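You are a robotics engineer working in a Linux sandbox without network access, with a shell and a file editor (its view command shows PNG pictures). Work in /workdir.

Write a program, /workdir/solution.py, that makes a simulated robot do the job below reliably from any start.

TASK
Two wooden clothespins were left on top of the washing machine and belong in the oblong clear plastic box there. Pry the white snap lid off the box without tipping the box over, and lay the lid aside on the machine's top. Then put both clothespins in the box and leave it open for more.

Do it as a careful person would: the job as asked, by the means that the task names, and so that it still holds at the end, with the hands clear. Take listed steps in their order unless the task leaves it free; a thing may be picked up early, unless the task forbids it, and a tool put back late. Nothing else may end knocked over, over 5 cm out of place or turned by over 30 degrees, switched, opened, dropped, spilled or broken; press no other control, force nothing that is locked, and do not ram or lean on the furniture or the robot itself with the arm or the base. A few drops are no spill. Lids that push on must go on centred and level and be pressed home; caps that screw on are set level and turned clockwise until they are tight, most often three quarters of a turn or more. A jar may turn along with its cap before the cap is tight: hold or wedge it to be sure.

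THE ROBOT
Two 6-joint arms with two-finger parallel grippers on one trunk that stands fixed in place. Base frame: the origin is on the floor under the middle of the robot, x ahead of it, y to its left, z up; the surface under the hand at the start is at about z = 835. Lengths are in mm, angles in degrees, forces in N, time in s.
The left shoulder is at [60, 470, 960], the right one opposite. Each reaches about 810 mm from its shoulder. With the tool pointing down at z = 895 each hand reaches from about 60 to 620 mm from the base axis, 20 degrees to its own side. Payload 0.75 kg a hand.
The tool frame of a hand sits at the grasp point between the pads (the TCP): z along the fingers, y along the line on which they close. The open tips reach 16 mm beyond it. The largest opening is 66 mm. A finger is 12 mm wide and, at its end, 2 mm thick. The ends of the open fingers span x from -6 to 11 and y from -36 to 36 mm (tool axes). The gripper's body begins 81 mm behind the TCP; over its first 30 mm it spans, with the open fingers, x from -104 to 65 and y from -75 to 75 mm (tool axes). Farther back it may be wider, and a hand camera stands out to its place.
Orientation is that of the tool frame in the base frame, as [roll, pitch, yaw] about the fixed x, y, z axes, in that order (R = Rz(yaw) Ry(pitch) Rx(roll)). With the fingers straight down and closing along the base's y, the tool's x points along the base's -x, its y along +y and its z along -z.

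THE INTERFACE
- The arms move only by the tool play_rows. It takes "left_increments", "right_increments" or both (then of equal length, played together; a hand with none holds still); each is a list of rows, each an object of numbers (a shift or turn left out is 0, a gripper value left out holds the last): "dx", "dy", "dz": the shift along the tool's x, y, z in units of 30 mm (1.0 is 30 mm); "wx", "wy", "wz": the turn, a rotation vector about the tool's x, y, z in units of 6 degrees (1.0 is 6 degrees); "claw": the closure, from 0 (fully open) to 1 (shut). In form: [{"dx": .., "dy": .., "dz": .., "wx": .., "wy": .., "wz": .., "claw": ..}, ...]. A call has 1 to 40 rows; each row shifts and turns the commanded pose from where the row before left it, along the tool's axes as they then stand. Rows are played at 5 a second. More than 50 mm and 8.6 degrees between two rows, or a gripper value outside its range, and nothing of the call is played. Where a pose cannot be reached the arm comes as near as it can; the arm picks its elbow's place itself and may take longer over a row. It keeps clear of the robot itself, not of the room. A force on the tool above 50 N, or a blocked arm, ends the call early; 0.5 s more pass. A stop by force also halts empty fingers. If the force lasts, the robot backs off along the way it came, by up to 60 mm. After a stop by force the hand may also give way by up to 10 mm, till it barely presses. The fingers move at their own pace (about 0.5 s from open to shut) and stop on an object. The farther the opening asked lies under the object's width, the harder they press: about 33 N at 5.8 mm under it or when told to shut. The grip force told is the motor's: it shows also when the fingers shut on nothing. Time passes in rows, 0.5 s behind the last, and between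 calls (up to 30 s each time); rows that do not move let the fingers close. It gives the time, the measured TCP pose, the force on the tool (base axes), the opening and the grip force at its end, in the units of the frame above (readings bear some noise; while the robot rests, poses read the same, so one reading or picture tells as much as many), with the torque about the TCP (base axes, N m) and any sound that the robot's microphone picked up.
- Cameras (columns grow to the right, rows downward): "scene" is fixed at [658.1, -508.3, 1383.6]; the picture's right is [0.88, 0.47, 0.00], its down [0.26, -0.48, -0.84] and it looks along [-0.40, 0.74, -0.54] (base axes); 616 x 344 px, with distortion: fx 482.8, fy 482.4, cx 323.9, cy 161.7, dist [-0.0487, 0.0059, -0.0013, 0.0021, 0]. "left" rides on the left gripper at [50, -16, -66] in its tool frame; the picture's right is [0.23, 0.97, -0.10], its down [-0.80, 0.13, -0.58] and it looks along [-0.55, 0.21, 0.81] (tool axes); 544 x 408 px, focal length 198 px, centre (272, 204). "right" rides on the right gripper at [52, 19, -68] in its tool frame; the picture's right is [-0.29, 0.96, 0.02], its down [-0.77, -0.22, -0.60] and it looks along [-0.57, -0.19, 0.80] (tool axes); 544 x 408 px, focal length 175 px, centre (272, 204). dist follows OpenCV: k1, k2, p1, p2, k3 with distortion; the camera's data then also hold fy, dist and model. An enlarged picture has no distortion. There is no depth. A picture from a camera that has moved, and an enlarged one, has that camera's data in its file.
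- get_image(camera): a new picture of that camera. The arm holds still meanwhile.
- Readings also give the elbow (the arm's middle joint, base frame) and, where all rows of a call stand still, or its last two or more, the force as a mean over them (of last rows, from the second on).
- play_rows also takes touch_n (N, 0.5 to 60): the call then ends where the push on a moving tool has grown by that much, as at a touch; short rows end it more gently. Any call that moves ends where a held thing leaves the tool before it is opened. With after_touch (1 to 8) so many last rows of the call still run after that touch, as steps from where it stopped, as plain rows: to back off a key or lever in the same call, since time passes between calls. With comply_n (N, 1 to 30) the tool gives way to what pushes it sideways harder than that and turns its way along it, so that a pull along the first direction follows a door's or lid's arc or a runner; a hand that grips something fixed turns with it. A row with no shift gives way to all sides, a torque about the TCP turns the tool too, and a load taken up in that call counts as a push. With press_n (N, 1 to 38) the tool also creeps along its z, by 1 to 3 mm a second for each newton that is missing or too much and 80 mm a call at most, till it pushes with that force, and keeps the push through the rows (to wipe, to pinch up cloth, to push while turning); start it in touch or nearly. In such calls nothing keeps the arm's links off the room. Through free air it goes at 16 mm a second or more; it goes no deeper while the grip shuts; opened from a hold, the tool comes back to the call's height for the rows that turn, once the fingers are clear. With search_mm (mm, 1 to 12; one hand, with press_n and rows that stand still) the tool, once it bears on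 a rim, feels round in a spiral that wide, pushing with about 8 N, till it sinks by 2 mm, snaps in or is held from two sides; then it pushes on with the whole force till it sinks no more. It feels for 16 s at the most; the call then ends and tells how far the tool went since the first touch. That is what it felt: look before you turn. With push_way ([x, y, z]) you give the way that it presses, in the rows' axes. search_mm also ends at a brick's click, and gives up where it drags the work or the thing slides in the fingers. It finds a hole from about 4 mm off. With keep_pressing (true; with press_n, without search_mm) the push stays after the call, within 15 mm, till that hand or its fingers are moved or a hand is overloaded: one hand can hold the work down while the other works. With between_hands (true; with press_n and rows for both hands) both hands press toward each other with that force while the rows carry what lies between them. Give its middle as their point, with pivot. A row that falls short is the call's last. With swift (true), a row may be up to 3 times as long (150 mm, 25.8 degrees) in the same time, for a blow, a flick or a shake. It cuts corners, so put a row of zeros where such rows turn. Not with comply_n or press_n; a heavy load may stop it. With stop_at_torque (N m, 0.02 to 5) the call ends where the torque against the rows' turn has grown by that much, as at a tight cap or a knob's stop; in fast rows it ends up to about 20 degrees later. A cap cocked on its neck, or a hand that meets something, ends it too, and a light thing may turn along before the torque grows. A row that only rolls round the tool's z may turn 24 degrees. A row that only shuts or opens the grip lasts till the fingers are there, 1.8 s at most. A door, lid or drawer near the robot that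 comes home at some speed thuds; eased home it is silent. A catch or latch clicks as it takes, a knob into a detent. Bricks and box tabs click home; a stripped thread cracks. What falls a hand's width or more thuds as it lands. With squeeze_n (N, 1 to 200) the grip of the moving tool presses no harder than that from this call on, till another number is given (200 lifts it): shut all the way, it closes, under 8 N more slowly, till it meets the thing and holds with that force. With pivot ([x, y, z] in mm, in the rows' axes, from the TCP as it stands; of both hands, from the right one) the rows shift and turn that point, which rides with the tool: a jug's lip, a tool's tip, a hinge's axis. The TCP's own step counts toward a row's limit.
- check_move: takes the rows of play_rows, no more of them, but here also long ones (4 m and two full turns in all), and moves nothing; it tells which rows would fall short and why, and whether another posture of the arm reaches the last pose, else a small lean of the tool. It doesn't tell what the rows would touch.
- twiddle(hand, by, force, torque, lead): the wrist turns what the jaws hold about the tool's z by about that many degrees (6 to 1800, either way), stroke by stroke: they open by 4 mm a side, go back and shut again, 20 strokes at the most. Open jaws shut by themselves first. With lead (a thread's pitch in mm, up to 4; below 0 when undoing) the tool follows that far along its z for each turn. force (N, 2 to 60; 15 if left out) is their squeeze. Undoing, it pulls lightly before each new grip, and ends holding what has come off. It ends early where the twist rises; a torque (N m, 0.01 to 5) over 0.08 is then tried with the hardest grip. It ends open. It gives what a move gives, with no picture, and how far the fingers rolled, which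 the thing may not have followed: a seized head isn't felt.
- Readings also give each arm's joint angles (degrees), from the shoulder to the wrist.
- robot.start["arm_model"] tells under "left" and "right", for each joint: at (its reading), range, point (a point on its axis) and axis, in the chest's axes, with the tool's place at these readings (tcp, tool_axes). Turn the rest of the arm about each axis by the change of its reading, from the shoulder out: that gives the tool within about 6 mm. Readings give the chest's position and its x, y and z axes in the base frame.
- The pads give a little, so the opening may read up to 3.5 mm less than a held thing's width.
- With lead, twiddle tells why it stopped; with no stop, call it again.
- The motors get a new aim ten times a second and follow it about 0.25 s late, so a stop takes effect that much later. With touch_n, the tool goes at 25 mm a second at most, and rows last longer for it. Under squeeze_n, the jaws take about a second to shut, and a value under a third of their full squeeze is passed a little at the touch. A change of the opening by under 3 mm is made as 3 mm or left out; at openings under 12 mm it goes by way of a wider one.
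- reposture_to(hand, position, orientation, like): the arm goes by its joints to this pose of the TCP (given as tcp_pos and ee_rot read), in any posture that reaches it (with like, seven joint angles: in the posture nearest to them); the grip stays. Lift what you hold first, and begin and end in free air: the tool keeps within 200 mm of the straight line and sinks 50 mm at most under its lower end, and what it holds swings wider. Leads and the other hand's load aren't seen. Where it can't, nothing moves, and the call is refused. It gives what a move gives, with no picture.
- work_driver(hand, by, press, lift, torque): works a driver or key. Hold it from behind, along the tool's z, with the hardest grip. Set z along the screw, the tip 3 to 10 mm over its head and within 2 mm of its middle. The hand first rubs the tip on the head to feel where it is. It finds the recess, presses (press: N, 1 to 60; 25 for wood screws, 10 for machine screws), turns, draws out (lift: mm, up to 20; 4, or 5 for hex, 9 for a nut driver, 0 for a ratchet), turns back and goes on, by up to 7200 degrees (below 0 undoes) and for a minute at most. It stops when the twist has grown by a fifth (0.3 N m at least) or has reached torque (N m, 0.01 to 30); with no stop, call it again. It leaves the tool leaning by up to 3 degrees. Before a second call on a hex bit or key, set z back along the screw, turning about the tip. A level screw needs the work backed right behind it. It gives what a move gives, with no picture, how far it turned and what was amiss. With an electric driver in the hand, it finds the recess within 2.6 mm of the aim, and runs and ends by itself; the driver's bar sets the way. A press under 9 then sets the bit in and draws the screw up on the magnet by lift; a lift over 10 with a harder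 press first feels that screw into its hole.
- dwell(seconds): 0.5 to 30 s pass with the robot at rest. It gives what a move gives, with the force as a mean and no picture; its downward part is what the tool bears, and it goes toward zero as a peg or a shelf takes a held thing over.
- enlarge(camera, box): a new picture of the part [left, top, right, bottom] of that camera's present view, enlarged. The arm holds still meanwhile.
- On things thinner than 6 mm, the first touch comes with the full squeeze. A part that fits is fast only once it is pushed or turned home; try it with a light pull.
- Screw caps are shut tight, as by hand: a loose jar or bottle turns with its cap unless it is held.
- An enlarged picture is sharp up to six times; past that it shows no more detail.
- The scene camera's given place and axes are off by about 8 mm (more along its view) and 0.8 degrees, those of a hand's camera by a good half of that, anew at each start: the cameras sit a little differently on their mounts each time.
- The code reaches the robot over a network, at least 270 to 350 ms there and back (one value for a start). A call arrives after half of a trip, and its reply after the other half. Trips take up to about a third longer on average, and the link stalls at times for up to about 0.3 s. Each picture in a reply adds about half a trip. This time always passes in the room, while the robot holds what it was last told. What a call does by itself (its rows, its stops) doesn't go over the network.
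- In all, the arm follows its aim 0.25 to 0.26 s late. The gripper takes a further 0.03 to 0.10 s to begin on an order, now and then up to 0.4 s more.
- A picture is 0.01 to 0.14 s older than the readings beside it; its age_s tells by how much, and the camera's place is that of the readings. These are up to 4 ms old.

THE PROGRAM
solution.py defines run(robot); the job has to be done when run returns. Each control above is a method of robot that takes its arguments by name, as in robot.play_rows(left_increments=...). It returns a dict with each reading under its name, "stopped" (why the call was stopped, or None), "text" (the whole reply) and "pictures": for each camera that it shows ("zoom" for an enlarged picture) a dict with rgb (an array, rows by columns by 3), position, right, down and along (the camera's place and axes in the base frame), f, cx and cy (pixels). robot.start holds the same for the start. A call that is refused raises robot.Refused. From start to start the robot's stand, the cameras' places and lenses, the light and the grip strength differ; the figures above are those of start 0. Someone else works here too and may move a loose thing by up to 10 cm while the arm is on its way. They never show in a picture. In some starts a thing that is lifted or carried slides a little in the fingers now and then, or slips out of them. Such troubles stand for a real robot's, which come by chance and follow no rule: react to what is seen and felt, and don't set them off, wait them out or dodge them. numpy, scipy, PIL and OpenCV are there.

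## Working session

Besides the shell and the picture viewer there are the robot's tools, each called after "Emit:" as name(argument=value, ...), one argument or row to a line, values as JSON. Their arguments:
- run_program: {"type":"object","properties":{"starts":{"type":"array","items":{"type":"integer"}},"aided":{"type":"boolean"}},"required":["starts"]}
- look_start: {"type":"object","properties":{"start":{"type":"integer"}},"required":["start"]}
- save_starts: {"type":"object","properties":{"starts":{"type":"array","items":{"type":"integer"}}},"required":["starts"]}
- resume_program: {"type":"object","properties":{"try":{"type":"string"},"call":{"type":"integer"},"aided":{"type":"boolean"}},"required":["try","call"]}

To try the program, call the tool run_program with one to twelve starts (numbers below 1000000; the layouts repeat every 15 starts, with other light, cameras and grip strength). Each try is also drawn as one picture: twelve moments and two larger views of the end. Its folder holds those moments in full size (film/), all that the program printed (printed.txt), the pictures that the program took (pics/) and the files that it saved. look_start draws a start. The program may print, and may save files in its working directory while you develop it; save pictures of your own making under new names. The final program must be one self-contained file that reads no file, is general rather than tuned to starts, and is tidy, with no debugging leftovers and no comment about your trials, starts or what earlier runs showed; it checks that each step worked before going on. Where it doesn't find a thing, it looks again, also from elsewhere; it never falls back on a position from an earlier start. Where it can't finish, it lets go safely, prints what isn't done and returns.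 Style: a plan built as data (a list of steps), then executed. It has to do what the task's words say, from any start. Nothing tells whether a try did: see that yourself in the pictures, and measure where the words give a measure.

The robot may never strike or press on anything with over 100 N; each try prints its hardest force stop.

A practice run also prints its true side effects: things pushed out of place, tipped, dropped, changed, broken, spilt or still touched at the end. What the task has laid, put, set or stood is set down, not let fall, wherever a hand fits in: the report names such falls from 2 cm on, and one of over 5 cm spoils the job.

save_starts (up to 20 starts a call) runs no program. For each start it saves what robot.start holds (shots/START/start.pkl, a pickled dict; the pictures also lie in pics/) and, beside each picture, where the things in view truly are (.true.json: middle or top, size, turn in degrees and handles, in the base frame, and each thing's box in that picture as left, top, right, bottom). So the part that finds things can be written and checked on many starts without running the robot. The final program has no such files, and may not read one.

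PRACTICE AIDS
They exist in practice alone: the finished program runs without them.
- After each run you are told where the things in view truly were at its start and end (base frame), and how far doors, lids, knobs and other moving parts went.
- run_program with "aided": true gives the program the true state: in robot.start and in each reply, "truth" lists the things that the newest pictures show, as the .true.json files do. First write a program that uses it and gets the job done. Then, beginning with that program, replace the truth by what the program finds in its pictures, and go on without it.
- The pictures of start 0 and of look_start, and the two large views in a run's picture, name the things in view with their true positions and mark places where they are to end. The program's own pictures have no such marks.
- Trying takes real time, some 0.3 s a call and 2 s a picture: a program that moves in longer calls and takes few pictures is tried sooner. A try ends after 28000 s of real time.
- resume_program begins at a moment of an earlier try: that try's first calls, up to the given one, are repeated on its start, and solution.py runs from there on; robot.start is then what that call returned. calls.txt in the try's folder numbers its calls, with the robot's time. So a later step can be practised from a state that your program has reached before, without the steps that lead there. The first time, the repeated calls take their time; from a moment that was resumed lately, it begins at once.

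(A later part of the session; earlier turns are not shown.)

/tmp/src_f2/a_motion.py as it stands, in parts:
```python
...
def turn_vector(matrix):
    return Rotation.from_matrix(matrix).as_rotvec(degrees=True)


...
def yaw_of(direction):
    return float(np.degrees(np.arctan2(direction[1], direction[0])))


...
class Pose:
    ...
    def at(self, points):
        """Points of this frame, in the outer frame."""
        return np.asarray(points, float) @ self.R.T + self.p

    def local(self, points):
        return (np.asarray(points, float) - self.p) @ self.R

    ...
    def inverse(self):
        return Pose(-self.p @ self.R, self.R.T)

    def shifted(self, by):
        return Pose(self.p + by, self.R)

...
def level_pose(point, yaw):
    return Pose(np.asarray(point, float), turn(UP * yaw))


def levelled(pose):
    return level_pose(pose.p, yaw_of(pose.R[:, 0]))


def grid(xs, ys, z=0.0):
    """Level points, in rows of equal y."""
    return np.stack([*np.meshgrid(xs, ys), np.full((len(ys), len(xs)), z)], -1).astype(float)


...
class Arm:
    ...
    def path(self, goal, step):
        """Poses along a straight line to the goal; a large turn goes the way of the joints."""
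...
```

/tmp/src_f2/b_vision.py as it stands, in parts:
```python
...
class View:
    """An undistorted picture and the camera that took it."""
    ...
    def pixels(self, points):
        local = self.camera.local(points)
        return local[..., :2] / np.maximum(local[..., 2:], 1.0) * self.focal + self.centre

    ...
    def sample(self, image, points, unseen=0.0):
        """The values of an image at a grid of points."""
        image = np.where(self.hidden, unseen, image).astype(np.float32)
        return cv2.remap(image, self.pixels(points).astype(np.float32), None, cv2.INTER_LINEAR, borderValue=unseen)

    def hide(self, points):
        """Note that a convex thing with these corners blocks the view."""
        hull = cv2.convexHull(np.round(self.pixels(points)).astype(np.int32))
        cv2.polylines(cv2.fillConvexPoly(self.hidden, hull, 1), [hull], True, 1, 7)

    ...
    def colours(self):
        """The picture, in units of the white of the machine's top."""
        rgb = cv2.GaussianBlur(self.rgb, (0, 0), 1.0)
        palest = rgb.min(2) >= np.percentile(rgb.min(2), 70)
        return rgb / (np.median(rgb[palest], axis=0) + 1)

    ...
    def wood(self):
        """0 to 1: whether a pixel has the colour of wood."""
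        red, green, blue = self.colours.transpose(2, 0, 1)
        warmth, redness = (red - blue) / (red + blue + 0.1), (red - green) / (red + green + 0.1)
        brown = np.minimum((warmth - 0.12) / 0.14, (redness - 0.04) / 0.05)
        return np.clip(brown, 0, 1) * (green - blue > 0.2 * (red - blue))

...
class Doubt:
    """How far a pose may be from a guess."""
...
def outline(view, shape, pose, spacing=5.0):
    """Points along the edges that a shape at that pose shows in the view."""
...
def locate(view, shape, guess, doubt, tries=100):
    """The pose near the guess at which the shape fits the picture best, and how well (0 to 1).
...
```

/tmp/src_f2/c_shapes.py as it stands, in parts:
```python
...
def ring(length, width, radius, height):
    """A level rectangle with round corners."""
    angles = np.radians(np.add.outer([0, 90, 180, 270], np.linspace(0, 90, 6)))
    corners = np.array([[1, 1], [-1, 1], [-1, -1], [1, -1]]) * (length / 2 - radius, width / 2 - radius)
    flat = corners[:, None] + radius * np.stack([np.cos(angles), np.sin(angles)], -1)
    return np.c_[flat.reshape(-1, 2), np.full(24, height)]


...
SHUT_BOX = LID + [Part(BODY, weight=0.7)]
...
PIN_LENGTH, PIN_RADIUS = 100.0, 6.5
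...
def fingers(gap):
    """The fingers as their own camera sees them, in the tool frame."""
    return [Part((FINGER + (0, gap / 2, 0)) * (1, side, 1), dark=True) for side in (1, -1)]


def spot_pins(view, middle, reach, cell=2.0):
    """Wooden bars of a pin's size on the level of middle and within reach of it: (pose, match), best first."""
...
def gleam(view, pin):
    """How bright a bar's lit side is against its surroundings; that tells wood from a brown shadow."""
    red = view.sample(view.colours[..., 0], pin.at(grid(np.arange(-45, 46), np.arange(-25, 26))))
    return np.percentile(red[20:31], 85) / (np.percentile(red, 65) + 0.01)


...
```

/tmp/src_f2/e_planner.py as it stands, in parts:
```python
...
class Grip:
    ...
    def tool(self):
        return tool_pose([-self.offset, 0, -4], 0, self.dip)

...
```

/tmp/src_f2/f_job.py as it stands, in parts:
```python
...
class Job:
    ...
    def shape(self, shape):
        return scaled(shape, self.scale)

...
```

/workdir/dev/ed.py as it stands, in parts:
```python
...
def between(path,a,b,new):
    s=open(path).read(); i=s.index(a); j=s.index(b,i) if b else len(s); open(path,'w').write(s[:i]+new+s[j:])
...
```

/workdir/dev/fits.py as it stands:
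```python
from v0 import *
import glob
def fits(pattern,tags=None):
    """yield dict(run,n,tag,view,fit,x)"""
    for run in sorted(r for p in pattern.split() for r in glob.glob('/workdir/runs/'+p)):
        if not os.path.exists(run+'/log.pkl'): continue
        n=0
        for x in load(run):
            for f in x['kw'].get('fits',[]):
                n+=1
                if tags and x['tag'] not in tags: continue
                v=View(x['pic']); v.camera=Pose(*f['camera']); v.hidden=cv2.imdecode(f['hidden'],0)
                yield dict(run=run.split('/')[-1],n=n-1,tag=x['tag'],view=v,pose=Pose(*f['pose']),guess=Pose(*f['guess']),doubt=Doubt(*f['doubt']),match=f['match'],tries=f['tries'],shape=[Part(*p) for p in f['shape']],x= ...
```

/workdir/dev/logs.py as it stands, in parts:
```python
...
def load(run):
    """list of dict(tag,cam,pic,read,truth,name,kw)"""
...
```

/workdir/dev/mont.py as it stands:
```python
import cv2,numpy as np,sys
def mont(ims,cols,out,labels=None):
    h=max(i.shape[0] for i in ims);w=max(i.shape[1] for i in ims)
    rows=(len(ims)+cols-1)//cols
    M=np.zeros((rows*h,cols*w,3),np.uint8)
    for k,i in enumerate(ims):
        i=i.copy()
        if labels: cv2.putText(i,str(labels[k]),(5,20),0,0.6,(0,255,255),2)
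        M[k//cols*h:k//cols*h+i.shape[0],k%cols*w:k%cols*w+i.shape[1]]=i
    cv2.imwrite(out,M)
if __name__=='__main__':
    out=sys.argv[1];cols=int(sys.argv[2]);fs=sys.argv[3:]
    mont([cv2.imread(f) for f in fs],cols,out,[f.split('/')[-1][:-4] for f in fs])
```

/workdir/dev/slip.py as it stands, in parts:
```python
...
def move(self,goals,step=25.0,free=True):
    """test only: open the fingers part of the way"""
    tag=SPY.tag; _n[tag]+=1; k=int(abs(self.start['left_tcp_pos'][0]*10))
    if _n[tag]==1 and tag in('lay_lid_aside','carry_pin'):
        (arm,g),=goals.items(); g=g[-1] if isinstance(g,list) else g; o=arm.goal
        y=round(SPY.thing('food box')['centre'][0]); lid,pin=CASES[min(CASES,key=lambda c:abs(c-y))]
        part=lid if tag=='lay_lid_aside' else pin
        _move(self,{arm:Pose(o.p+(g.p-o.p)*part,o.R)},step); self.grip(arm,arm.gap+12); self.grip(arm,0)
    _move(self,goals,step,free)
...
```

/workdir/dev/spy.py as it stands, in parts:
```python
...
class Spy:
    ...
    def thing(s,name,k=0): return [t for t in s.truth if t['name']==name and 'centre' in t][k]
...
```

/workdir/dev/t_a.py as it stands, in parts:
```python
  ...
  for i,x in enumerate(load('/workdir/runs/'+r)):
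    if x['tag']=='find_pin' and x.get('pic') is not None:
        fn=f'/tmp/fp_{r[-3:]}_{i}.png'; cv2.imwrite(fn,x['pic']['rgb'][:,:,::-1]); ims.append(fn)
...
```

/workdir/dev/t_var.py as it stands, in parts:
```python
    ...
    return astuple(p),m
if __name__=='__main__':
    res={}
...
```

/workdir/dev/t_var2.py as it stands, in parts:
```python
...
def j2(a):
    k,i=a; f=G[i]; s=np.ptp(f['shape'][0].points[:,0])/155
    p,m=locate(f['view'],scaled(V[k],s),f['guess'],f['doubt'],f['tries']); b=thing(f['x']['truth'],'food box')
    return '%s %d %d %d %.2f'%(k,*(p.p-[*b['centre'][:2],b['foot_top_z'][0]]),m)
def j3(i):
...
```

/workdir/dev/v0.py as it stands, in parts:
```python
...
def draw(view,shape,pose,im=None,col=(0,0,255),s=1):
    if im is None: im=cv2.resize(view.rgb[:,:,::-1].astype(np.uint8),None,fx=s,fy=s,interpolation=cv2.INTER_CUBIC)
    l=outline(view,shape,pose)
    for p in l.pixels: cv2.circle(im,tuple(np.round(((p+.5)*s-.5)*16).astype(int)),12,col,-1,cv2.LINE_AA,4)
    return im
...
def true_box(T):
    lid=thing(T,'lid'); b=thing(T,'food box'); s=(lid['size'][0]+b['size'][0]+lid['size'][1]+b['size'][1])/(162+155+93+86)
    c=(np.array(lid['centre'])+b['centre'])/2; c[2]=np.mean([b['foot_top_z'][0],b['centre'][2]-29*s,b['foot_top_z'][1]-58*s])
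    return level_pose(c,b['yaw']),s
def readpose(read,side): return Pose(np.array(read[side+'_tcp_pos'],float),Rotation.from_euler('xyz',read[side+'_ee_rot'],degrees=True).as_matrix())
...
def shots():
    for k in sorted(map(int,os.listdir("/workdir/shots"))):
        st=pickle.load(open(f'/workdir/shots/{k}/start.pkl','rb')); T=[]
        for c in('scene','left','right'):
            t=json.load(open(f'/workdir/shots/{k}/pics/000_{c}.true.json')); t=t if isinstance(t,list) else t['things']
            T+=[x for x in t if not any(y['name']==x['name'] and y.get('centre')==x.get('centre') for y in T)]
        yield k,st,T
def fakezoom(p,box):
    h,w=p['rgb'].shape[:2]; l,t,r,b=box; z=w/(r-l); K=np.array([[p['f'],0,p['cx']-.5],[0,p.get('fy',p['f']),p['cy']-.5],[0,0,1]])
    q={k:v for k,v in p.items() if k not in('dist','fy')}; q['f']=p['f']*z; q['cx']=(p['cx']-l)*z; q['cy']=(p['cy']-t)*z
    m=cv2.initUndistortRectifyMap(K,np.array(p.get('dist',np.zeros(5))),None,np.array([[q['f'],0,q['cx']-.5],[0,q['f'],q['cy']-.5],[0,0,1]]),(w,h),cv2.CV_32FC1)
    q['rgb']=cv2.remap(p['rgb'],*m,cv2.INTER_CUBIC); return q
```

View /tmp/m.png

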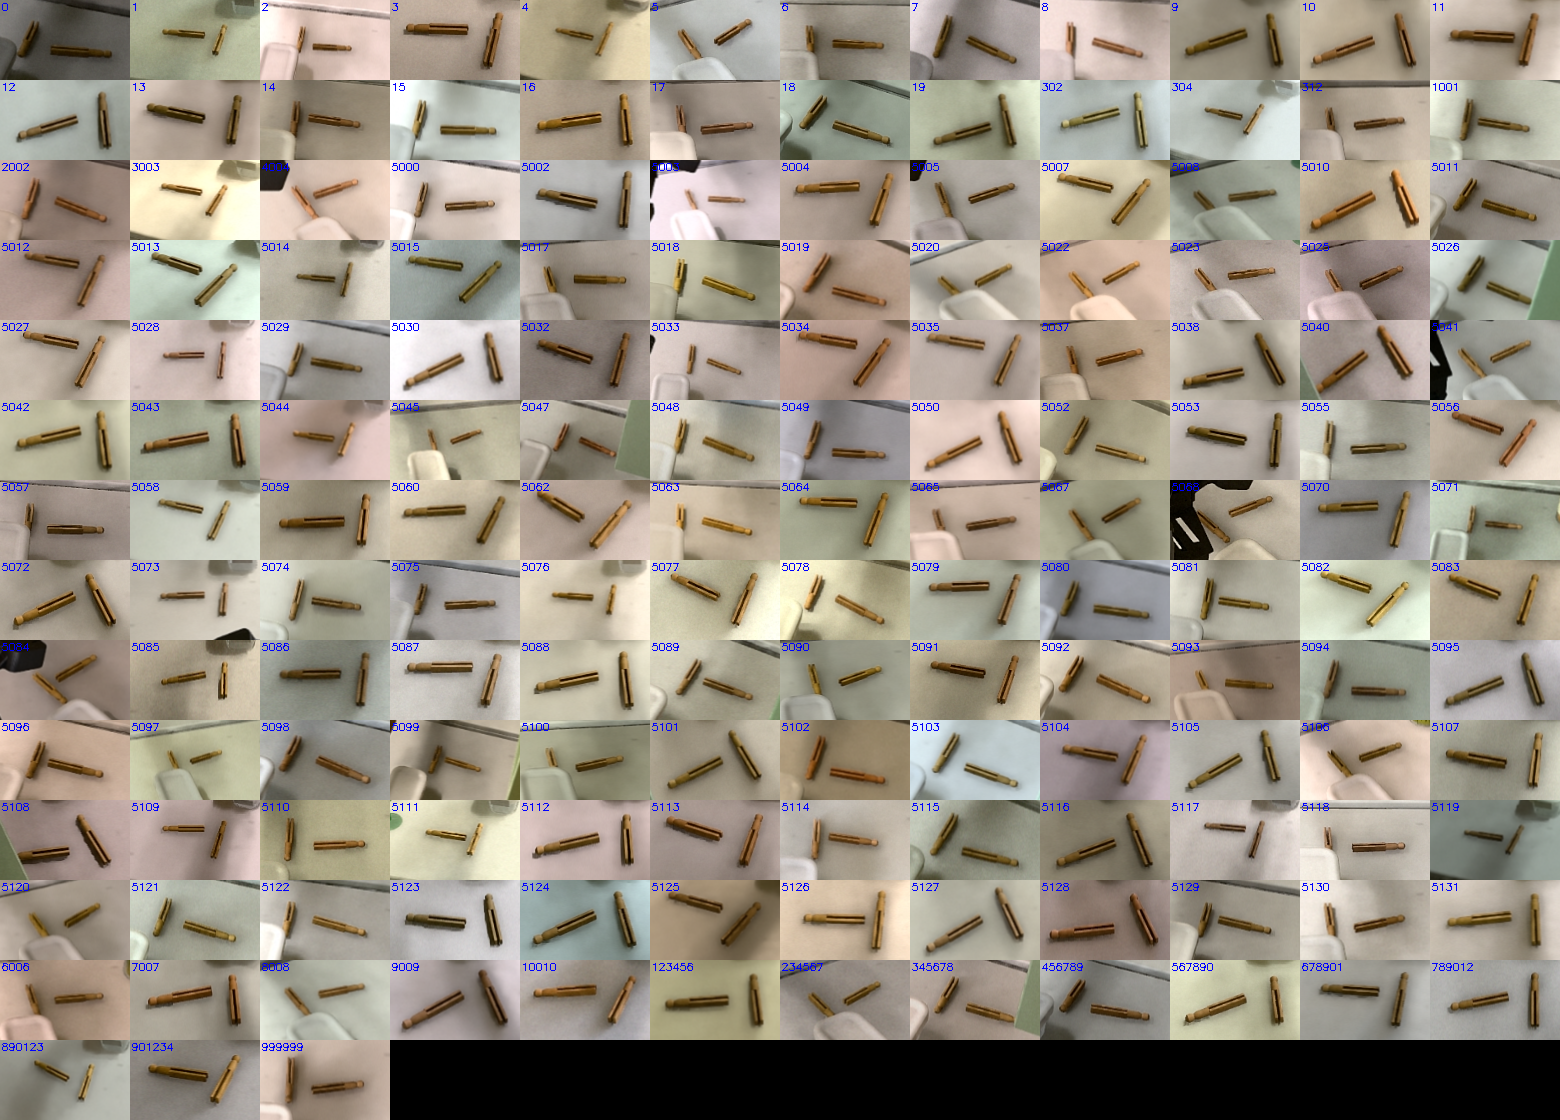

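```bash
cd /workdir/dev; cat > t_c.py <<'E'
from fits import *
np.set_printoptions(precision=3,suppress=True,linewidth=200)
R={'scene':[],'left':[]}
for k,st,T in shots():
    for c in('scene','left'):
        t=json.load(open(f'/workdir/shots/{k}/pics/000_{c}.true.json'))['things']
        ps=[x for x in t if x['name']=='wooden clothespin']
        if not ps: continue
        b=np.array([p['box'] for p in ps]); cx,cy=(b[:,0].min()+b[:,2].max())/2,(b[:,1].min()+b[:,3].max())/2
        p=st['pictures'][c]; h,w=p['rgb'].shape[:2]; z=2.2
        l,t_=np.clip(cx-w/z/2,0,w-w/z),np.clip(cy-h/z/2,0,h-h/z)
        q=dict(p); q.pop('dist',None)
        v=View(fakezoom(q,(l,t_,l+w/z,t_+h/z)))
        m=np.zeros((h,w),bool)
        for x in b: x=np.clip((x-(l,t_,l,t_))*z,0,None).astype(int); m[x[1]:x[3],x[0]:x[2]]=1
        r,g,bl=v.colours.transpose(2,0,1); wa=(r-bl)/(r+bl+.1); re=(r-g)/(r+g+.1)
        top=np.percentile(wa[m],92); s=m&(wa>0.7*top)
        R[c].append((k,np.median(wa[s]),np.median(re[s]),np.median(re[s]/wa[s]),np.percentile(r[s],85),np.median(r[s]),v.wood[s].mean()))
for c in R:
    a=np.array(R[c]); print(c,len(a),'warm red ratio r85 r50 wood'); print(np.percentile(a[:,1:],[0,2,10,50,90,98,100],axis=0)); print([(int(x[0]),round(x[-1],2)) for x in a[np.argsort(a[:,-1])[:14]]])
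d={x[0]:x for x in R['scene']}; a=np.array([(x[3],d[x[0]][3]) for x in R['left'] if x[1]>.15]); print(np.corrcoef(a.T),np.percentile(a[:,0]-a[:,1],[0,5,50,95,100]))
E
python t_c.py
```

```text
Traceback (most recent call last):
  File "/workdir/dev/t_c.py", line 9, in <module>
    b=np.array([p['box'] for p in ps]); cx,cy=(b[:,0].min()+b[:,2].max())/2,(b[:,1].min()+b[:,3].max())/2
                ~^^^^^^^
KeyError: 'box'
```

```bash
cd /workdir/dev; sed -i "s/x\['name'\]=='wooden clothespin'\]/x['name']=='wooden clothespin' and 'box' in x]/" t_c.py; python t_c.py
```

```text
scene 159 warm red ratio r85 r50 wood
[[0.245 0.069 0.189 0.328 0.222 0.627]
 [0.314 0.094 0.21  0.398 0.25  0.914]
 [0.369 0.107 0.231 0.429 0.307 0.975]
 [0.47  0.137 0.303 0.546 0.393 1.   ]
 [0.56  0.171 0.371 0.656 0.5   1.   ]
 [0.598 0.194 0.433 0.774 0.62  1.   ]
 [0.659 0.208 0.469 0.826 0.675 1.   ]]
[(302, np.float64(0.63)), (5095, np.float64(0.81)), (5003, np.float64(0.85)), (5123, np.float64(0.91)), (5026, np.float64(0.93)), (5128, np.float64(0.93)), (5068, np.float64(0.95)), (5014, np.float64(0.96)), (5105, np.float64(0.96)), (5015, np.float64(0.96)), (5127, np.float64(0.96)), (8, np.float64(0.97)), (5108, np.float64(0.97)), (7007, np.float64(0.97))]
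left 158 warm red ratio r85 r50 wood
[[0.214 0.075 0.204 0.476 0.405 0.691]
 [0.233 0.083 0.242 0.501 0.429 0.766]
 [0.264 0.09  0.264 0.577 0.484 0.888]
 [0.334 0.11  0.329 0.717 0.591 0.991]
 [0.413 0.144 0.419 0.84  0.69  1.   ]
 [0.461 0.162 0.461 0.975 0.755 1.   ]
 [0.516 0.171 0.528 0.989 0.798 1.   ]]
[(8, np.float64(0.69)), (5055, np.float64(0.72)), (302, np.float64(0.72)), (5003, np.float64(0.76)), (5000, np.float64(0.79)), (5127, np.float64(0.8)), (5030, np.float64(0.83)), (5123, np.float64(0.84)), (5063, np.float64(0.84)), (15, np.float64(0.85)), (5117, np.float64(0.87)), (5111, np.float64(0.87)), (5078, np.float64(0.88)), (5101, np.float64(0.88))]
[[1.    0.816]
 [0.816 1.   ]] [-0.039 -0.017  0.038  0.105  0.15 ]
```

```bash
cd /workdir/dev; cat > t_d.py <<'E'
from fits import *
ims=[]
for f in fits('033_start302 033_start312 033_start310',['straddle_pin']):
    if (f['run'][-3:],f['n']) in[('302',15),('302',20),('312',30),('312',31),('312',33),('310',15)]:
        v=f['view']; im=np.ascontiguousarray(v.rgb[:,:,::-1].astype(np.uint8))
        cs,_=cv2.findContours((v.wood>.5).astype(np.uint8),cv2.RETR_LIST,cv2.CHAIN_APPROX_NONE); cv2.drawContours(im,cs,-1,(0,255,0),1)
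        for p in v.pixels(f['pose'].at(np.linspace([-50,0,0],[50,0,0],11))): cv2.circle(im,tuple(np.round(p).astype(int).tolist()),2,(255,0,0),-1)
        fn=f"/tmp/w{f['run'][-3:]}_{f['n']}.png"; cv2.imwrite(fn,im); ims.append(fn); print(fn,f['guess'].p,yaw_of(f['guess'].R[:,0]),f['pose'].p,yaw_of(f['pose'].R[:,0]))
os.system('python mont.py /tmp/m.png 3 '+' '.join(ims))
E
python t_d.py
```

```text
/tmp/w302_15.png [584.7  13.9 856.3] 0.0 [609.2  15.3 856.3] 1.6311101619628396
/tmp/w302_20.png [584.8  14.  856.3] 0.0 [623.9  15.6 856.3] 1.8077800704747333
/tmp/w310_15.png [516.8  74.5 860.7] -90.00000000000003 [516.3  68.8 860.7] -91.24594394214722
/tmp/w312_30.png [679.  122.3 839.1] 9.999999999999998 [623.  112.2 839.1] 9.950347467374357
/tmp/w312_31.png [634.  119.2 839.1] 9.999999999999998 [628.  118.3 839.1] 10.863066800021697
/tmp/w312_33.png [608.2 104.7 870.8] 9.999999999999998 [602.2 102.6 870.8] 10.97450297459996
```

View /tmp/m.png

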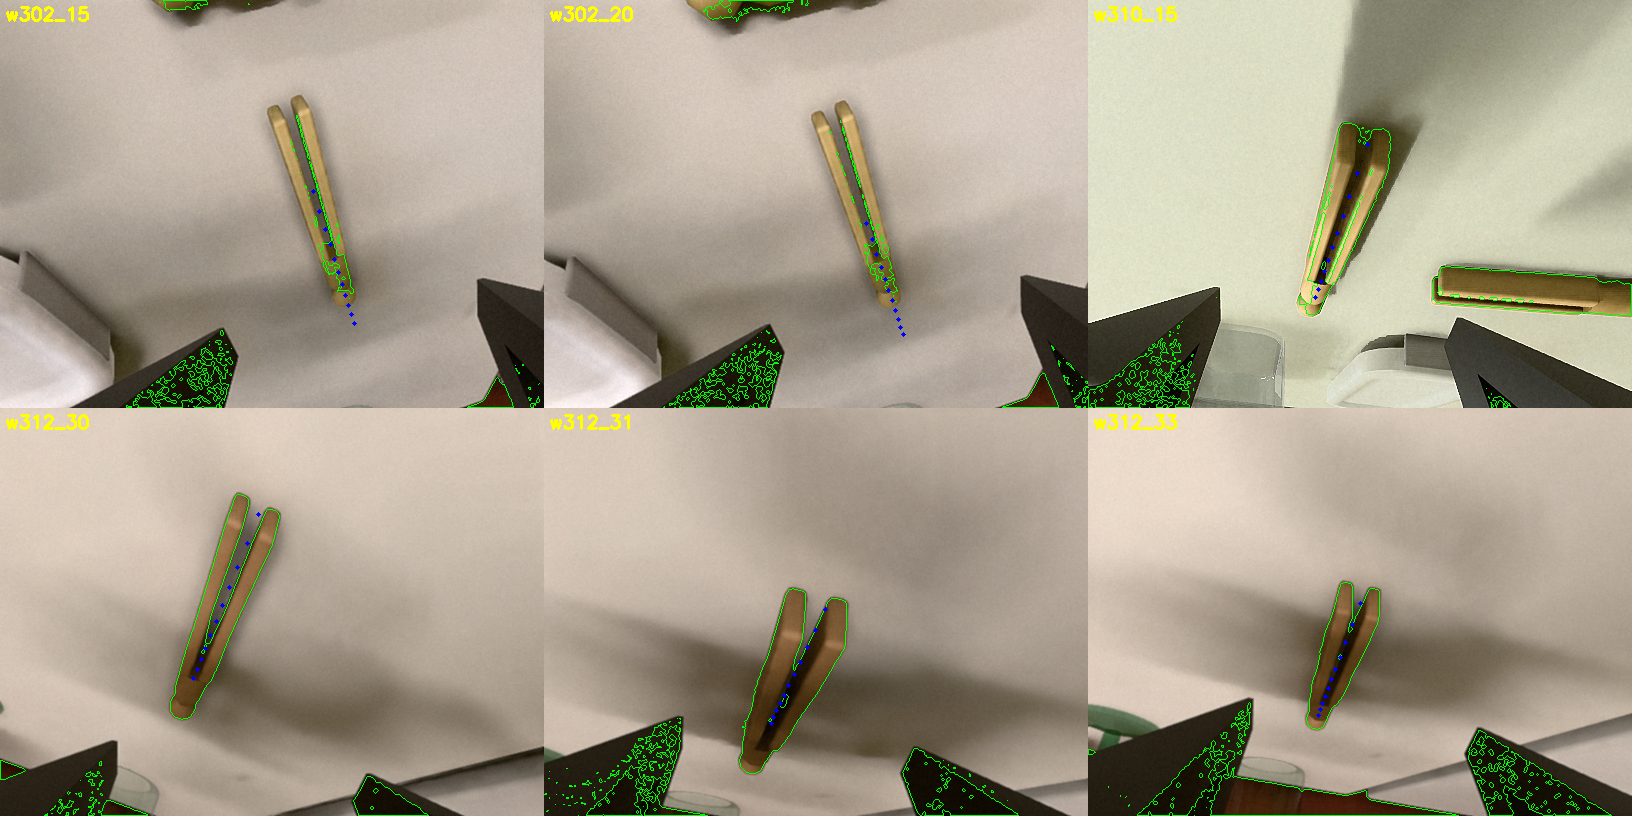

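```bash
cd /workdir/dev; cat > t_e.py <<'E'
from fits import *
np.set_printoptions(precision=2,suppress=True,linewidth=200)
D=[]
for f in fits('02[2-9]* 03*',['straddle_pin']):
    v=f['view']; pin=f['pose']
    if '302' in f['run']: pin=pin.shifted([570-pin.p[0],0,0])
    T=[t for t in (f['x']['truth'] or []) if t['name']=='wooden clothespin' and 'centre' in t]
    g=grid(np.arange(-60,61,1.),np.arange(-34,35,1.)); P=pin.at(g)
    col=np.stack([v.sample(v.colours[...,i],P,unseen=np.nan) for i in range(3)],-1)
    D.append((f['run'],f['n'],f['cam'],col))
pickle.dump(D,open('/tmp/patches.pkl','wb')); print(len(D))
seen=set(); ims=[]
for r,n,c,col in D:
    if (r[4:],c) in seen: continue
    seen.add((r[4:],c)); im=np.clip(np.nan_to_num(col)[...,::-1]*215,0,255).astype(np.uint8); im=cv2.resize(im,None,fx=1.5,fy=1.5); cv2.putText(im,r[9:]+c[0],(1,10),0,0.4,(255,0,0),1); ims.append(im)
while len(ims)%8: ims.append(ims[0]*0)
cv2.imwrite('/tmp/m.png',np.vstack([np.hstack(ims[i:i+8]) for i in range(0,len(ims),8)]))
g=grid(np.arange(-60,61,1.),np.arange(-34,35,1.))
bins=np.arange(.1,1.11,.1); S={}
for r,n,c,col in D:
    R,G,B=col.transpose(2,0,1); wa=(R-B)/(R+B+.1); re=(R-G)/(R+G+.1); ok=np.isfinite(R)
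    old=np.nan_to_num(np.minimum((wa-.12)/.14,(re-.04)/.05))
    far=ok&(np.abs(g[...,1])>15)
    if (old[far]>.9).mean()>.01: far&=False
    core=ok&(np.abs(g[...,1])<7)&(np.abs(g[...,0])<40); core&=wa>0.7*np.percentile(wa[core],70)
    for i,b in enumerate(bins[:-1]):
        m=(R>=b)&(R<b+.1)
        for nm,s in(('bg',far&m),('pin',core&m)):
            if s.sum()>40: S.setdefault((nm,i),[]).append((np.median(wa[s]),np.median(re[s])))
for i,b in enumerate(bins[:-1]):
    for nm,q in(('bg',[50,90,98,100]),('pin',[0,2,10,50])):
        a=np.array(S.get((nm,i),[[0,0]])); print(f'{b+.05:.2f} {nm:3} {len(a):3}',np.percentile(a[:,0],q),np.percentile(a[:,1],q)*10,end=' | ')
    print()
E
python t_e.py
```

```text
446
0.15 bg    1 [0. 0. 0. 0.] [0. 0. 0. 0.] | 0.15 pin 297 [0.36 0.42 0.45 0.52] [0.84 1.04 1.24 1.64] | 
0.25 bg    1 [0.33 0.33 0.33 0.33] [0.58 0.58 0.58 0.58] | 0.25 pin 379 [0.3  0.39 0.44 0.54] [0.84 0.94 1.18 1.53] | 
0.35 bg   40 [0.11 0.15 0.17 0.17] [0.3  0.43 0.49 0.5 ] | 0.35 pin 374 [0.3  0.33 0.39 0.5 ] [0.69 0.9  1.11 1.41] | 
0.45 bg  137 [0.07 0.11 0.14 0.16] [0.19 0.27 0.31 0.37] | 0.45 pin 396 [0.24 0.3  0.36 0.46] [0.7  0.87 1.05 1.34] | 
0.55 bg  233 [0.05 0.07 0.1  0.12] [0.12 0.22 0.28 0.33] | 0.55 pin 410 [0.24 0.26 0.32 0.41] [0.62 0.77 1.   1.25] | 
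0.65 bg  283 [0.03 0.05 0.07 0.08] [0.07 0.16 0.25 0.32] | 0.65 pin 365 [0.23 0.24 0.3  0.37] [0.61 0.75 0.95 1.19] | 
0.75 bg  309 [0.02 0.03 0.04 0.05] [0.05 0.1  0.18 0.2 ] | 0.75 pin 308 [0.21 0.22 0.27 0.34] [0.6  0.82 0.92 1.13] | 
0.85 bg  364 [0.01 0.02 0.03 0.05] [0.03 0.07 0.12 0.19] | 0.85 pin 217 [0.18 0.22 0.26 0.31] [0.58 0.74 0.87 1.09] | 
0.95 bg  385 [0.   0.01 0.02 0.04] [0.02 0.06 0.08 0.16] | 0.95 pin 106 [0.21 0.23 0.25 0.3 ] [0.54 0.58 0.87 1.03] | 
1.05 bg  172 [0.   0.01 0.03 0.04] [0.01 0.04 0.13 0.17] | 1.05 pin  17 [0.2  0.2  0.21 0.27] [0.82 0.83 0.87 1.01] | 
```

View /tmp/m.png

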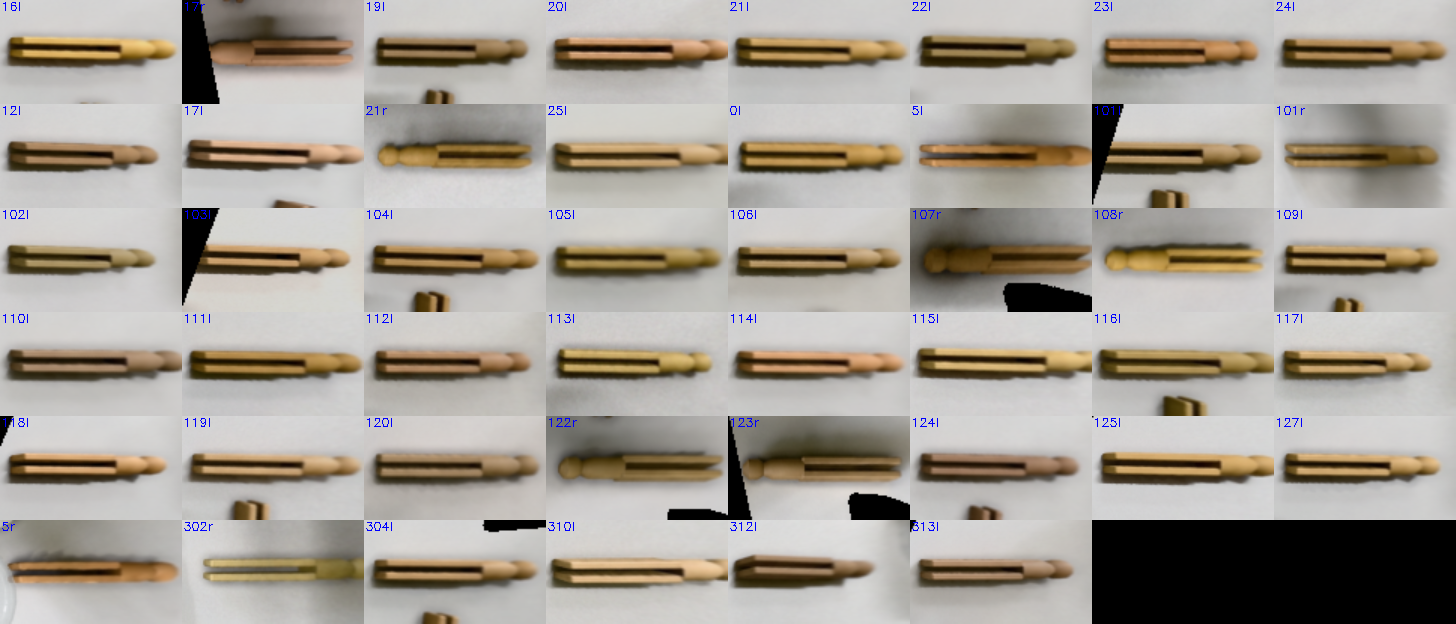

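```bash
cd /workdir/dev; cat ed.py; python - <<'E'
from ed import *
between(B,'        """0 to 1: whether a pixel has the colour of wood."""','        return np.clip(brown',
'''        """0 to 1: whether a pixel has the colour of wood. Shadows get browner as they get darker."""
        red, green, blue = self.colours.transpose(2, 0, 1)
        warmth, redness = (red - blue) / (red + blue + 0.1), (red - green) / (red + green + 0.1)
        shade = np.clip(0.8 - red, 0, 0.5)
        brown = np.minimum((warmth - 0.08 - 0.18 * shade) / 0.1, (redness - 0.09 * shade) / 0.04)
''')
E
grep -n -A9 "def wood" ../src/b_vision.py
cat > t_f.py <<'E'
from fits import *
import sys
def cases():
    for k,st,T in shots():
        box,s=true_box(T); p=st['pictures']['scene']; w=View(p); middle=box.at([60,-60,PIN_RADIUS])
        px=np.clip(w.pixels(middle+ring(440,560,100,0)),0,w.size); half=w.size/2*np.clip((np.ptp(px,axis=0)/w.size).max(),.25,1); m=np.clip((px.min(0)+px.max(0))/2,half,w.size-half)
        yield str(k),View(fakezoom(p,(*(m-half),*(m+half)))),box,T
    for run in sorted(glob.glob('/workdir/runs/02[2-9]*')+glob.glob('/workdir/runs/03*')):
        if not os.path.exists(run+'/log.pkl'): continue
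        for i,x in enumerate(load(run)):
            if x['tag']=='find_pin' and x['truth'] and x['cam']=='scene':
                b=thing(x['truth'],'food box'); yield run.split('/')[-1].replace('start','')+f'_{i}',View(x['pic']),level_pose([*b['centre'][:2],b['foot_top_z'][0]],b['yaw']),x['truth']
if __name__=='__main__':
  out=[]
  for name,v,box,T in cases():
    middle=box.at([60,-60,PIN_RADIUS]); P=[np.array(t['centre']) for t in T if t['name']=='wooden clothespin' and 'centre' in t]
    P=[p for p in P if not np.all(np.abs(box.local(p)[:2])<(75,45))]; hit=set()
    for pin,match in spot_pins(v,middle,290):
        if np.all(np.abs(box.local(pin.p)[:2])<(75,45)): continue
        d=np.linalg.norm(pin.p-box.p); merit=match-.003*max(d-260,0)-3*max(.6-gleam(v,pin),0)
        j=[i for i,p in enumerate(P) if np.linalg.norm((p-pin.p)[:2])<45]; hit|=set(j)
        G=pin.at(grid(np.arange(-100,101,1.5),np.arange(-70,71,1.5)))
        im=np.stack([v.sample(v.rgb[...,i],G) for i in(2,1,0)],-1).astype(np.uint8)
        out.append(dict(name=name,true=bool(j),merit=merit,match=match,loc=box.local(pin.p),im=im,bright=v.sample(v.colours.min(2),G,unseen=.5),pale=v.sample(v.pale,G,unseen=.6)))
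    for i in set(range(len(P)))-hit: print('missed',name,box.local(P[i]))
  pickle.dump(out,open('/tmp/cands.pkl','wb'))
  t=np.array([o['merit'] for o in out if o['true']]); print(len(t),np.round(np.percentile(t,[0,1,5,25,50]),2).tolist(),[(o['name'],round(float(o['merit']),2)) for o in out if o['true'] and o['merit']<.5])
  F=sorted([o for o in out if not o['true'] and o['merit']>.3],key=lambda o:-o['merit']); ims=[]
  for o in F[:40]:
    im=o['im'].copy(); im=cv2.resize(im,None,fx=1.3,fy=1.3); cv2.putText(im,f"{o['name']} {o['merit']:.2f}",(1,10),0,0.4,(0,255,0),1); cv2.putText(im,f"{o['loc'][:2].astype(int)}",(1,115),0,0.4,(0,255,0),1); ims.append(im)
  while len(ims)%8: ims.append(ims[0]*0)
  cv2.imwrite('/tmp/m.png',np.vstack([np.hstack(ims[i:i+8]) for i in range(0,len(ims),8)]))
E
time python t_f.py
```

```text
def sub(path,old,new):
    s=open(path).read(); assert s.count(old)==1,(path,s.count(old),old[:60]); open(path,'w').write(s.replace(old,new))
def between(path,a,b,new):
    s=open(path).read(); i=s.index(a); j=s.index(b,i) if b else len(s); open(path,'w').write(s[:i]+new+s[j:])
A,B,C,D,E,F,G=['/workdir/src/'+n+'.py' for n in('a_motion','b_vision','c_shapes','d_camera','e_planner','f_job','g_plan')]
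56:    def wood(self):
57-        """0 to 1: whether a pixel has the colour of wood. Shadows get browner as they get darker."""
58-        red, green, blue = self.colours.transpose(2, 0, 1)
59-        warmth, redness = (red - blue) / (red + blue + 0.1), (red - green) / (red + green + 0.1)
60-        shade = np.clip(0.8 - red, 0, 0.5)
61-        brown = np.minimum((warmth - 0.08 - 0.18 * shade) / 0.1, (redness - 0.09 * shade) / 0.04)
62-        return np.clip(brown, 0, 1) * (green - blue > 0.2 * (red - blue))
63-
64-    @cached_property
65-    def pale(self):
missed 312 [173.2 -39.1   7. ]
missed 5068 [172.8 -39.3   7. ]
missed 5097 [173.2 -39.1   7. ]
missed 5118 [172.  -39.2   6.9]
missed 024_5_18 [170.5 -45.    6. ]
missed 024_5_25 [170.5 -46.    6. ]
missed 024_5_25 [124.  -87.4   6. ]
missed 024_5_36 [130.  -87.6   6. ]
missed 031_5_19 [171.3 -42.    6. ]
missed 031_5_26 [169.3 -39.    6. ]
missed 031_5_33 [169.3 -39.    6. ]
missed 031_5_40 [169.3 -39.    6. ]
missed 031_5_48 [169.3 -39.    6. ]
missed 031_5_59 [169.  -23.3   6. ]
missed 033_312_21 [174.4 -35.    7. ]
missed 033_312_26 [237.2   6.9   7. ]
511 [0.62, 0.68, 0.72, 0.94, 0.98] []
real	4m46.334s
user	4m44.868s
sys	0m1.888s
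```

View /tmp/m.png

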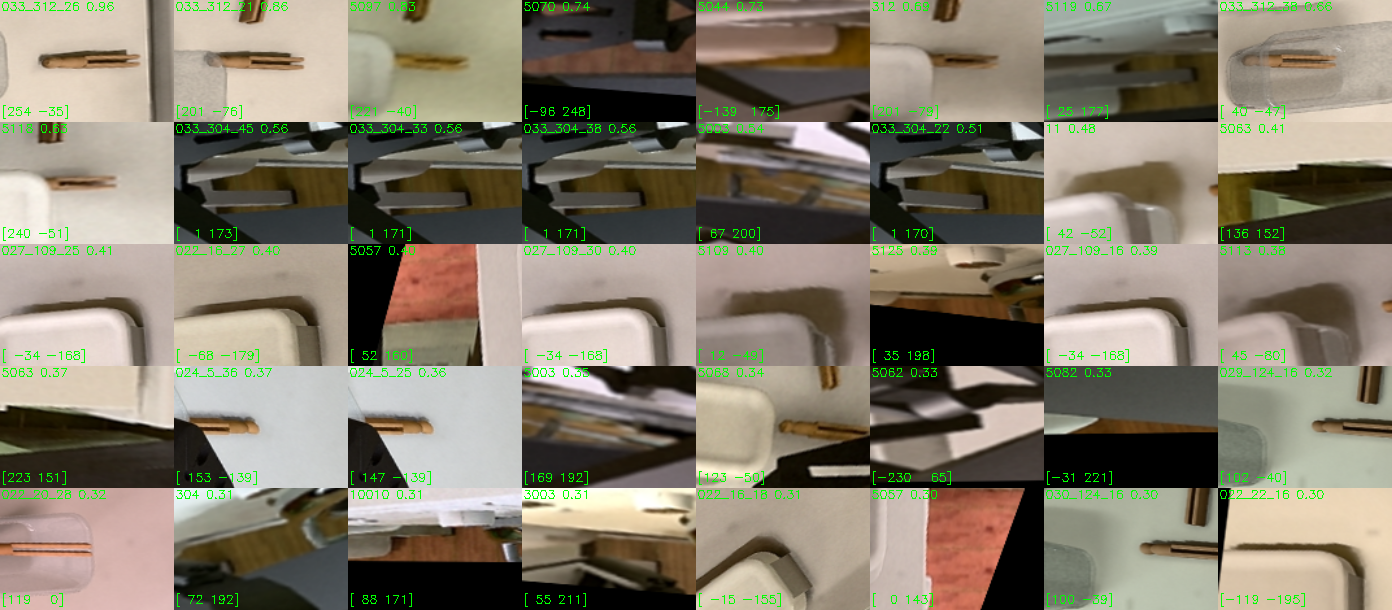

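```bash
cd /workdir/dev; cat > t_g.py <<'E'
from fits import *
np.set_printoptions(precision=2)
O=pickle.load(open('/tmp/cands.pkl','rb')); g=grid(np.arange(-100,101,1.5),np.arange(-70,71,1.5))
for thr in(.3,.4,.5):
  for X,Y in((80,45),(70,35),(100,70)):
    m=(abs(g[...,0])<X)&(abs(g[...,1])<Y)&(abs(g[...,1])>12)
    f=lambda o:((o['bright']>thr)*o['pale'])[m].mean()
    t=[f(o) for o in O if o['true']]; fl=sorted([(o['merit'],f(o)) for o in O if not o['true'] and o['loc'][1]>100 and o['merit']>.3],reverse=True)
    print(thr,X,Y,np.percentile(t,[0,1,5,50]),np.array(fl)[:10,1],np.array(fl)[:,1].max())
print(np.array(fl)[:10,0])
# camera errors
rows=[]; seen=set()
for run in sorted(glob.glob('/workdir/runs/02[0-9]*')+glob.glob('/workdir/runs/03*'),reverse=True):
    k=run.split('start')[1]
    if k in seen or not os.path.exists(run+'/log.pkl'): continue
    F=list(fits(run.split('/')[-1],['find_box','close_in']))
    F=[f for f in F if len(f['shape'])==4]
    if len(F)<5 or not F[0]['x']['truth']: continue
    seen.add(k); box,s=true_box(F[0]['x']['start']['truth']); sc=F[0]; eye=sc['view'].camera.p; top=np.array([0,0,50.])
    def on(p): return (eye+(p-eye)*(box.at(top)[2]-eye[2])/(p[2]-eye[2])-box.at(top))[:2]
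    H=[f['view'].camera.p+(f['pose'].at([100*sg,0,50])-f['view'].camera.p)*s for f,sg in zip(F[-2:],(1,-1))]; h=np.mean(H,0)
    rows.append((*on(sc['pose'].at(top)),*on(h),*(sc['pose'].p-box.p),*(h-box.at(top)),*(F[-4]['pose'].p-sc['pose'].p),*(F[-3]['pose'].p-sc['pose'].p),np.linalg.norm(F[-4]['pose'].p-F[-3]['pose'].p)))
a=np.array(rows); np.set_printoptions(precision=0); print(len(a),'scene ray|hands ray|scene 3d|hands 3d|farL-scene|farR-scene|L-R'); print(a.mean(0)); print(a.std(0)); print(np.abs(a).max(0))
E
python t_g.py
```

```text
0.3 80 45 [0.9  0.91 0.93 0.99] [0.39 0.77 0.77 0.43 0.46 0.49 0.44 0.37 0.58 0.69] 0.784133791923523
0.3 70 35 [0.89 0.92 0.95 0.99] [0.43 0.84 0.81 0.57 0.58 0.63 0.47 0.54 0.6  0.63] 0.8422716856002808
0.3 100 70 [0.84 0.87 0.92 0.96] [0.36 0.75 0.72 0.27 0.29 0.31 0.39 0.24 0.52 0.71] 0.7545686960220337
0.4 80 45 [0.87 0.89 0.92 0.98] [0.14 0.38 0.63 0.23 0.26 0.27 0.31 0.18 0.55 0.68] 0.687439501285553
0.4 70 35 [0.82 0.9  0.93 0.99] [0.08 0.41 0.6  0.26 0.29 0.3  0.31 0.26 0.56 0.61] 0.7047798037528992
0.4 100 70 [0.84 0.85 0.91 0.95] [0.21 0.42 0.64 0.14 0.16 0.16 0.32 0.12 0.51 0.7 ] 0.7141592502593994
0.5 80 45 [0.67 0.78 0.86 0.97] [0.02 0.14 0.46 0.11 0.17 0.17 0.19 0.09 0.47 0.49] 0.49099308252334595
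0.5 70 35 [0.51 0.75 0.84 0.98] [0.03 0.13 0.4  0.1  0.16 0.16 0.15 0.12 0.45 0.45] 0.45487266778945923
0.5 100 70 [0.63 0.77 0.85 0.94] [0.01 0.19 0.53 0.08 0.1  0.1  0.24 0.07 0.47 0.51] 0.5260078310966492
[0.74 0.73 0.67 0.56 0.56 0.56 0.54 0.51 0.41 0.4 ]
33 scene ray|hands ray|scene 3d|hands 3d|farL-scene|farR-scene|L-R
[ 0. -1. -1.  1.  0.  2.  0. -1. -1. -2. -4. -1. -3. -1. -2.  0. 24.]
[10. 11.  5.  5. 11. 13. 14.  5.  2.  4. 18. 12. 18. 14. 15. 18. 10.]
[34. 31. 13. 15. 34. 26. 29. 11.  5.  9. 55. 29. 38. 35. 29. 38. 46.]
```

```bash
cd /workdir/dev; cat > t_h.py <<'E'
from fits import *
F=list(fits('033_start312',['close_in'])); f=F[0]; err=View(f['x']['pic']).camera.inverse()@f['view'].camera; print(err.p,turn_vector(err.R))
def V(n):
    j=json.load(open(f'/workdir/runs/032_start312/pics/{n}_zoom.json')); j['rgb']=cv2.imread(f'/workdir/runs/032_start312/pics/{n}_zoom.png')[:,:,::-1]; v=View(j); v.camera=v.camera@err; return v
a,b=V('006'),V('010'); ims=[]
for d,n in((Doubt(35,35,8,5),200),(Doubt(50,45,8,6),300)):
    p,m=locate(a,SHUT_BOX,f['guess'],d,n); print(p.p,turn_vector(p.R),m); ims.append(draw(a,SHUT_BOX,p))
    for d2 in(Doubt(15,15,1.5,1),Doubt(22,22,2,1.5)):
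        q,m=locate(b,SHUT_BOX,p,d2,100); print('  ',q.p,turn_vector(q.R),m); ims.append(draw(b,SHUT_BOX,q))
cv2.imwrite('/tmp/m.png',np.vstack([np.hstack(ims[:3]),np.hstack(ims[3:])]))
E
python t_h.py
```

```text
[-2.7 -2.4  9. ] [-0.5  0.2 -0. ]
[457.6 -59.7 809.7] [ 2.1 -6.2 89.7] 0.7924583010511439
   [446.3 -74.6 826.2] [ 0.9 -5.1 87.6] 0.7931575182070086
   [446.3 -74.6 826.2] [ 0.9 -5.1 87.6] 0.7954808780154684
[457.6 -59.7 809.7] [ 2.1 -6.2 89.7] 0.7925146797264881
   [446.3 -74.6 826.2] [ 0.9 -5.1 87.6] 0.7931564365829733
   [446.3 -74.6 826.2] [ 0.9 -5.1 87.6] 0.7961736654767415
```

```bash
cd /workdir/dev; cat >> t_h.py <<'E'
st=pickle.load(open('/workdir/shots/312/start.pkl','rb')); mount=readpose(st,'left').inverse()@View(st['pictures']['left']).camera
e0=err; err=Pose(np.zeros(3),np.eye(3)); v=V('001'); s=V('003'); tool=v.camera@mount.inverse(); seen,m=locate(v,fingers(st['left_finger_gap']),tool,Doubt(12,12,.7,.7)); err=v.camera.inverse()@tool@seen.inverse()@v.camera; print(m,err.p,turn_vector(err.R))
g,m=locate(s,SHUT_BOX,level_pose([450,-30,845],90),Doubt(200,25,35,.7),700); g=levelled(g); print(g.p,m)
for n,d,t in(('006',Doubt(35,35,8,5),200),('010',Doubt(15,15,1.5,1),100)):
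    v=V(n); tool=v.camera@err.inverse()@mount.inverse()
    for fi in fingers(66): v.hide(tool.at(fi.points))
    p,m=locate(v,SHUT_BOX,g,d,t); print(n,p.p,p.p-g.p,m,outline(v,SHUT_BOX,p).seen); g0=g; g=p
cv2.imwrite('/tmp/m.png',draw(v,SHUT_BOX,p))
rng=np.random.default_rng(1)
for d in(Doubt(15,15,1.5,1),Doubt(22,22,2,1.5),Doubt(25,25,1.5,1)):
  print([round(locate(v,SHUT_BOX,g0.shifted(rng.normal(0,1,3)),d,100)[1],2) for _ in range(8)])
E
python t_h.py | tail -7
```

```text
0.9759409440592594 [-2.7 -2.4  9. ] [-0.5  0.2 -0. ]
[514.4 -38.4 845.2] 0.7792665937308728
006 [471.6 -53.9 825.2] [-42.8 -15.6 -20. ] 0.563252936907063 0.8793774319066148
010 [453.7 -60.9 840.2] [-17.9  -7.   15. ] 0.36853552999917666 1.0
[0.37, 0.37, 0.37, 0.37, 0.37, 0.37, 0.37, 0.36]
[0.42, 0.42, 0.42, 0.41, 0.42, 0.41, 0.42, 0.42]
[0.37, 0.38, 0.36, 0.38, 0.38, 0.37, 0.38, 0.37]
```

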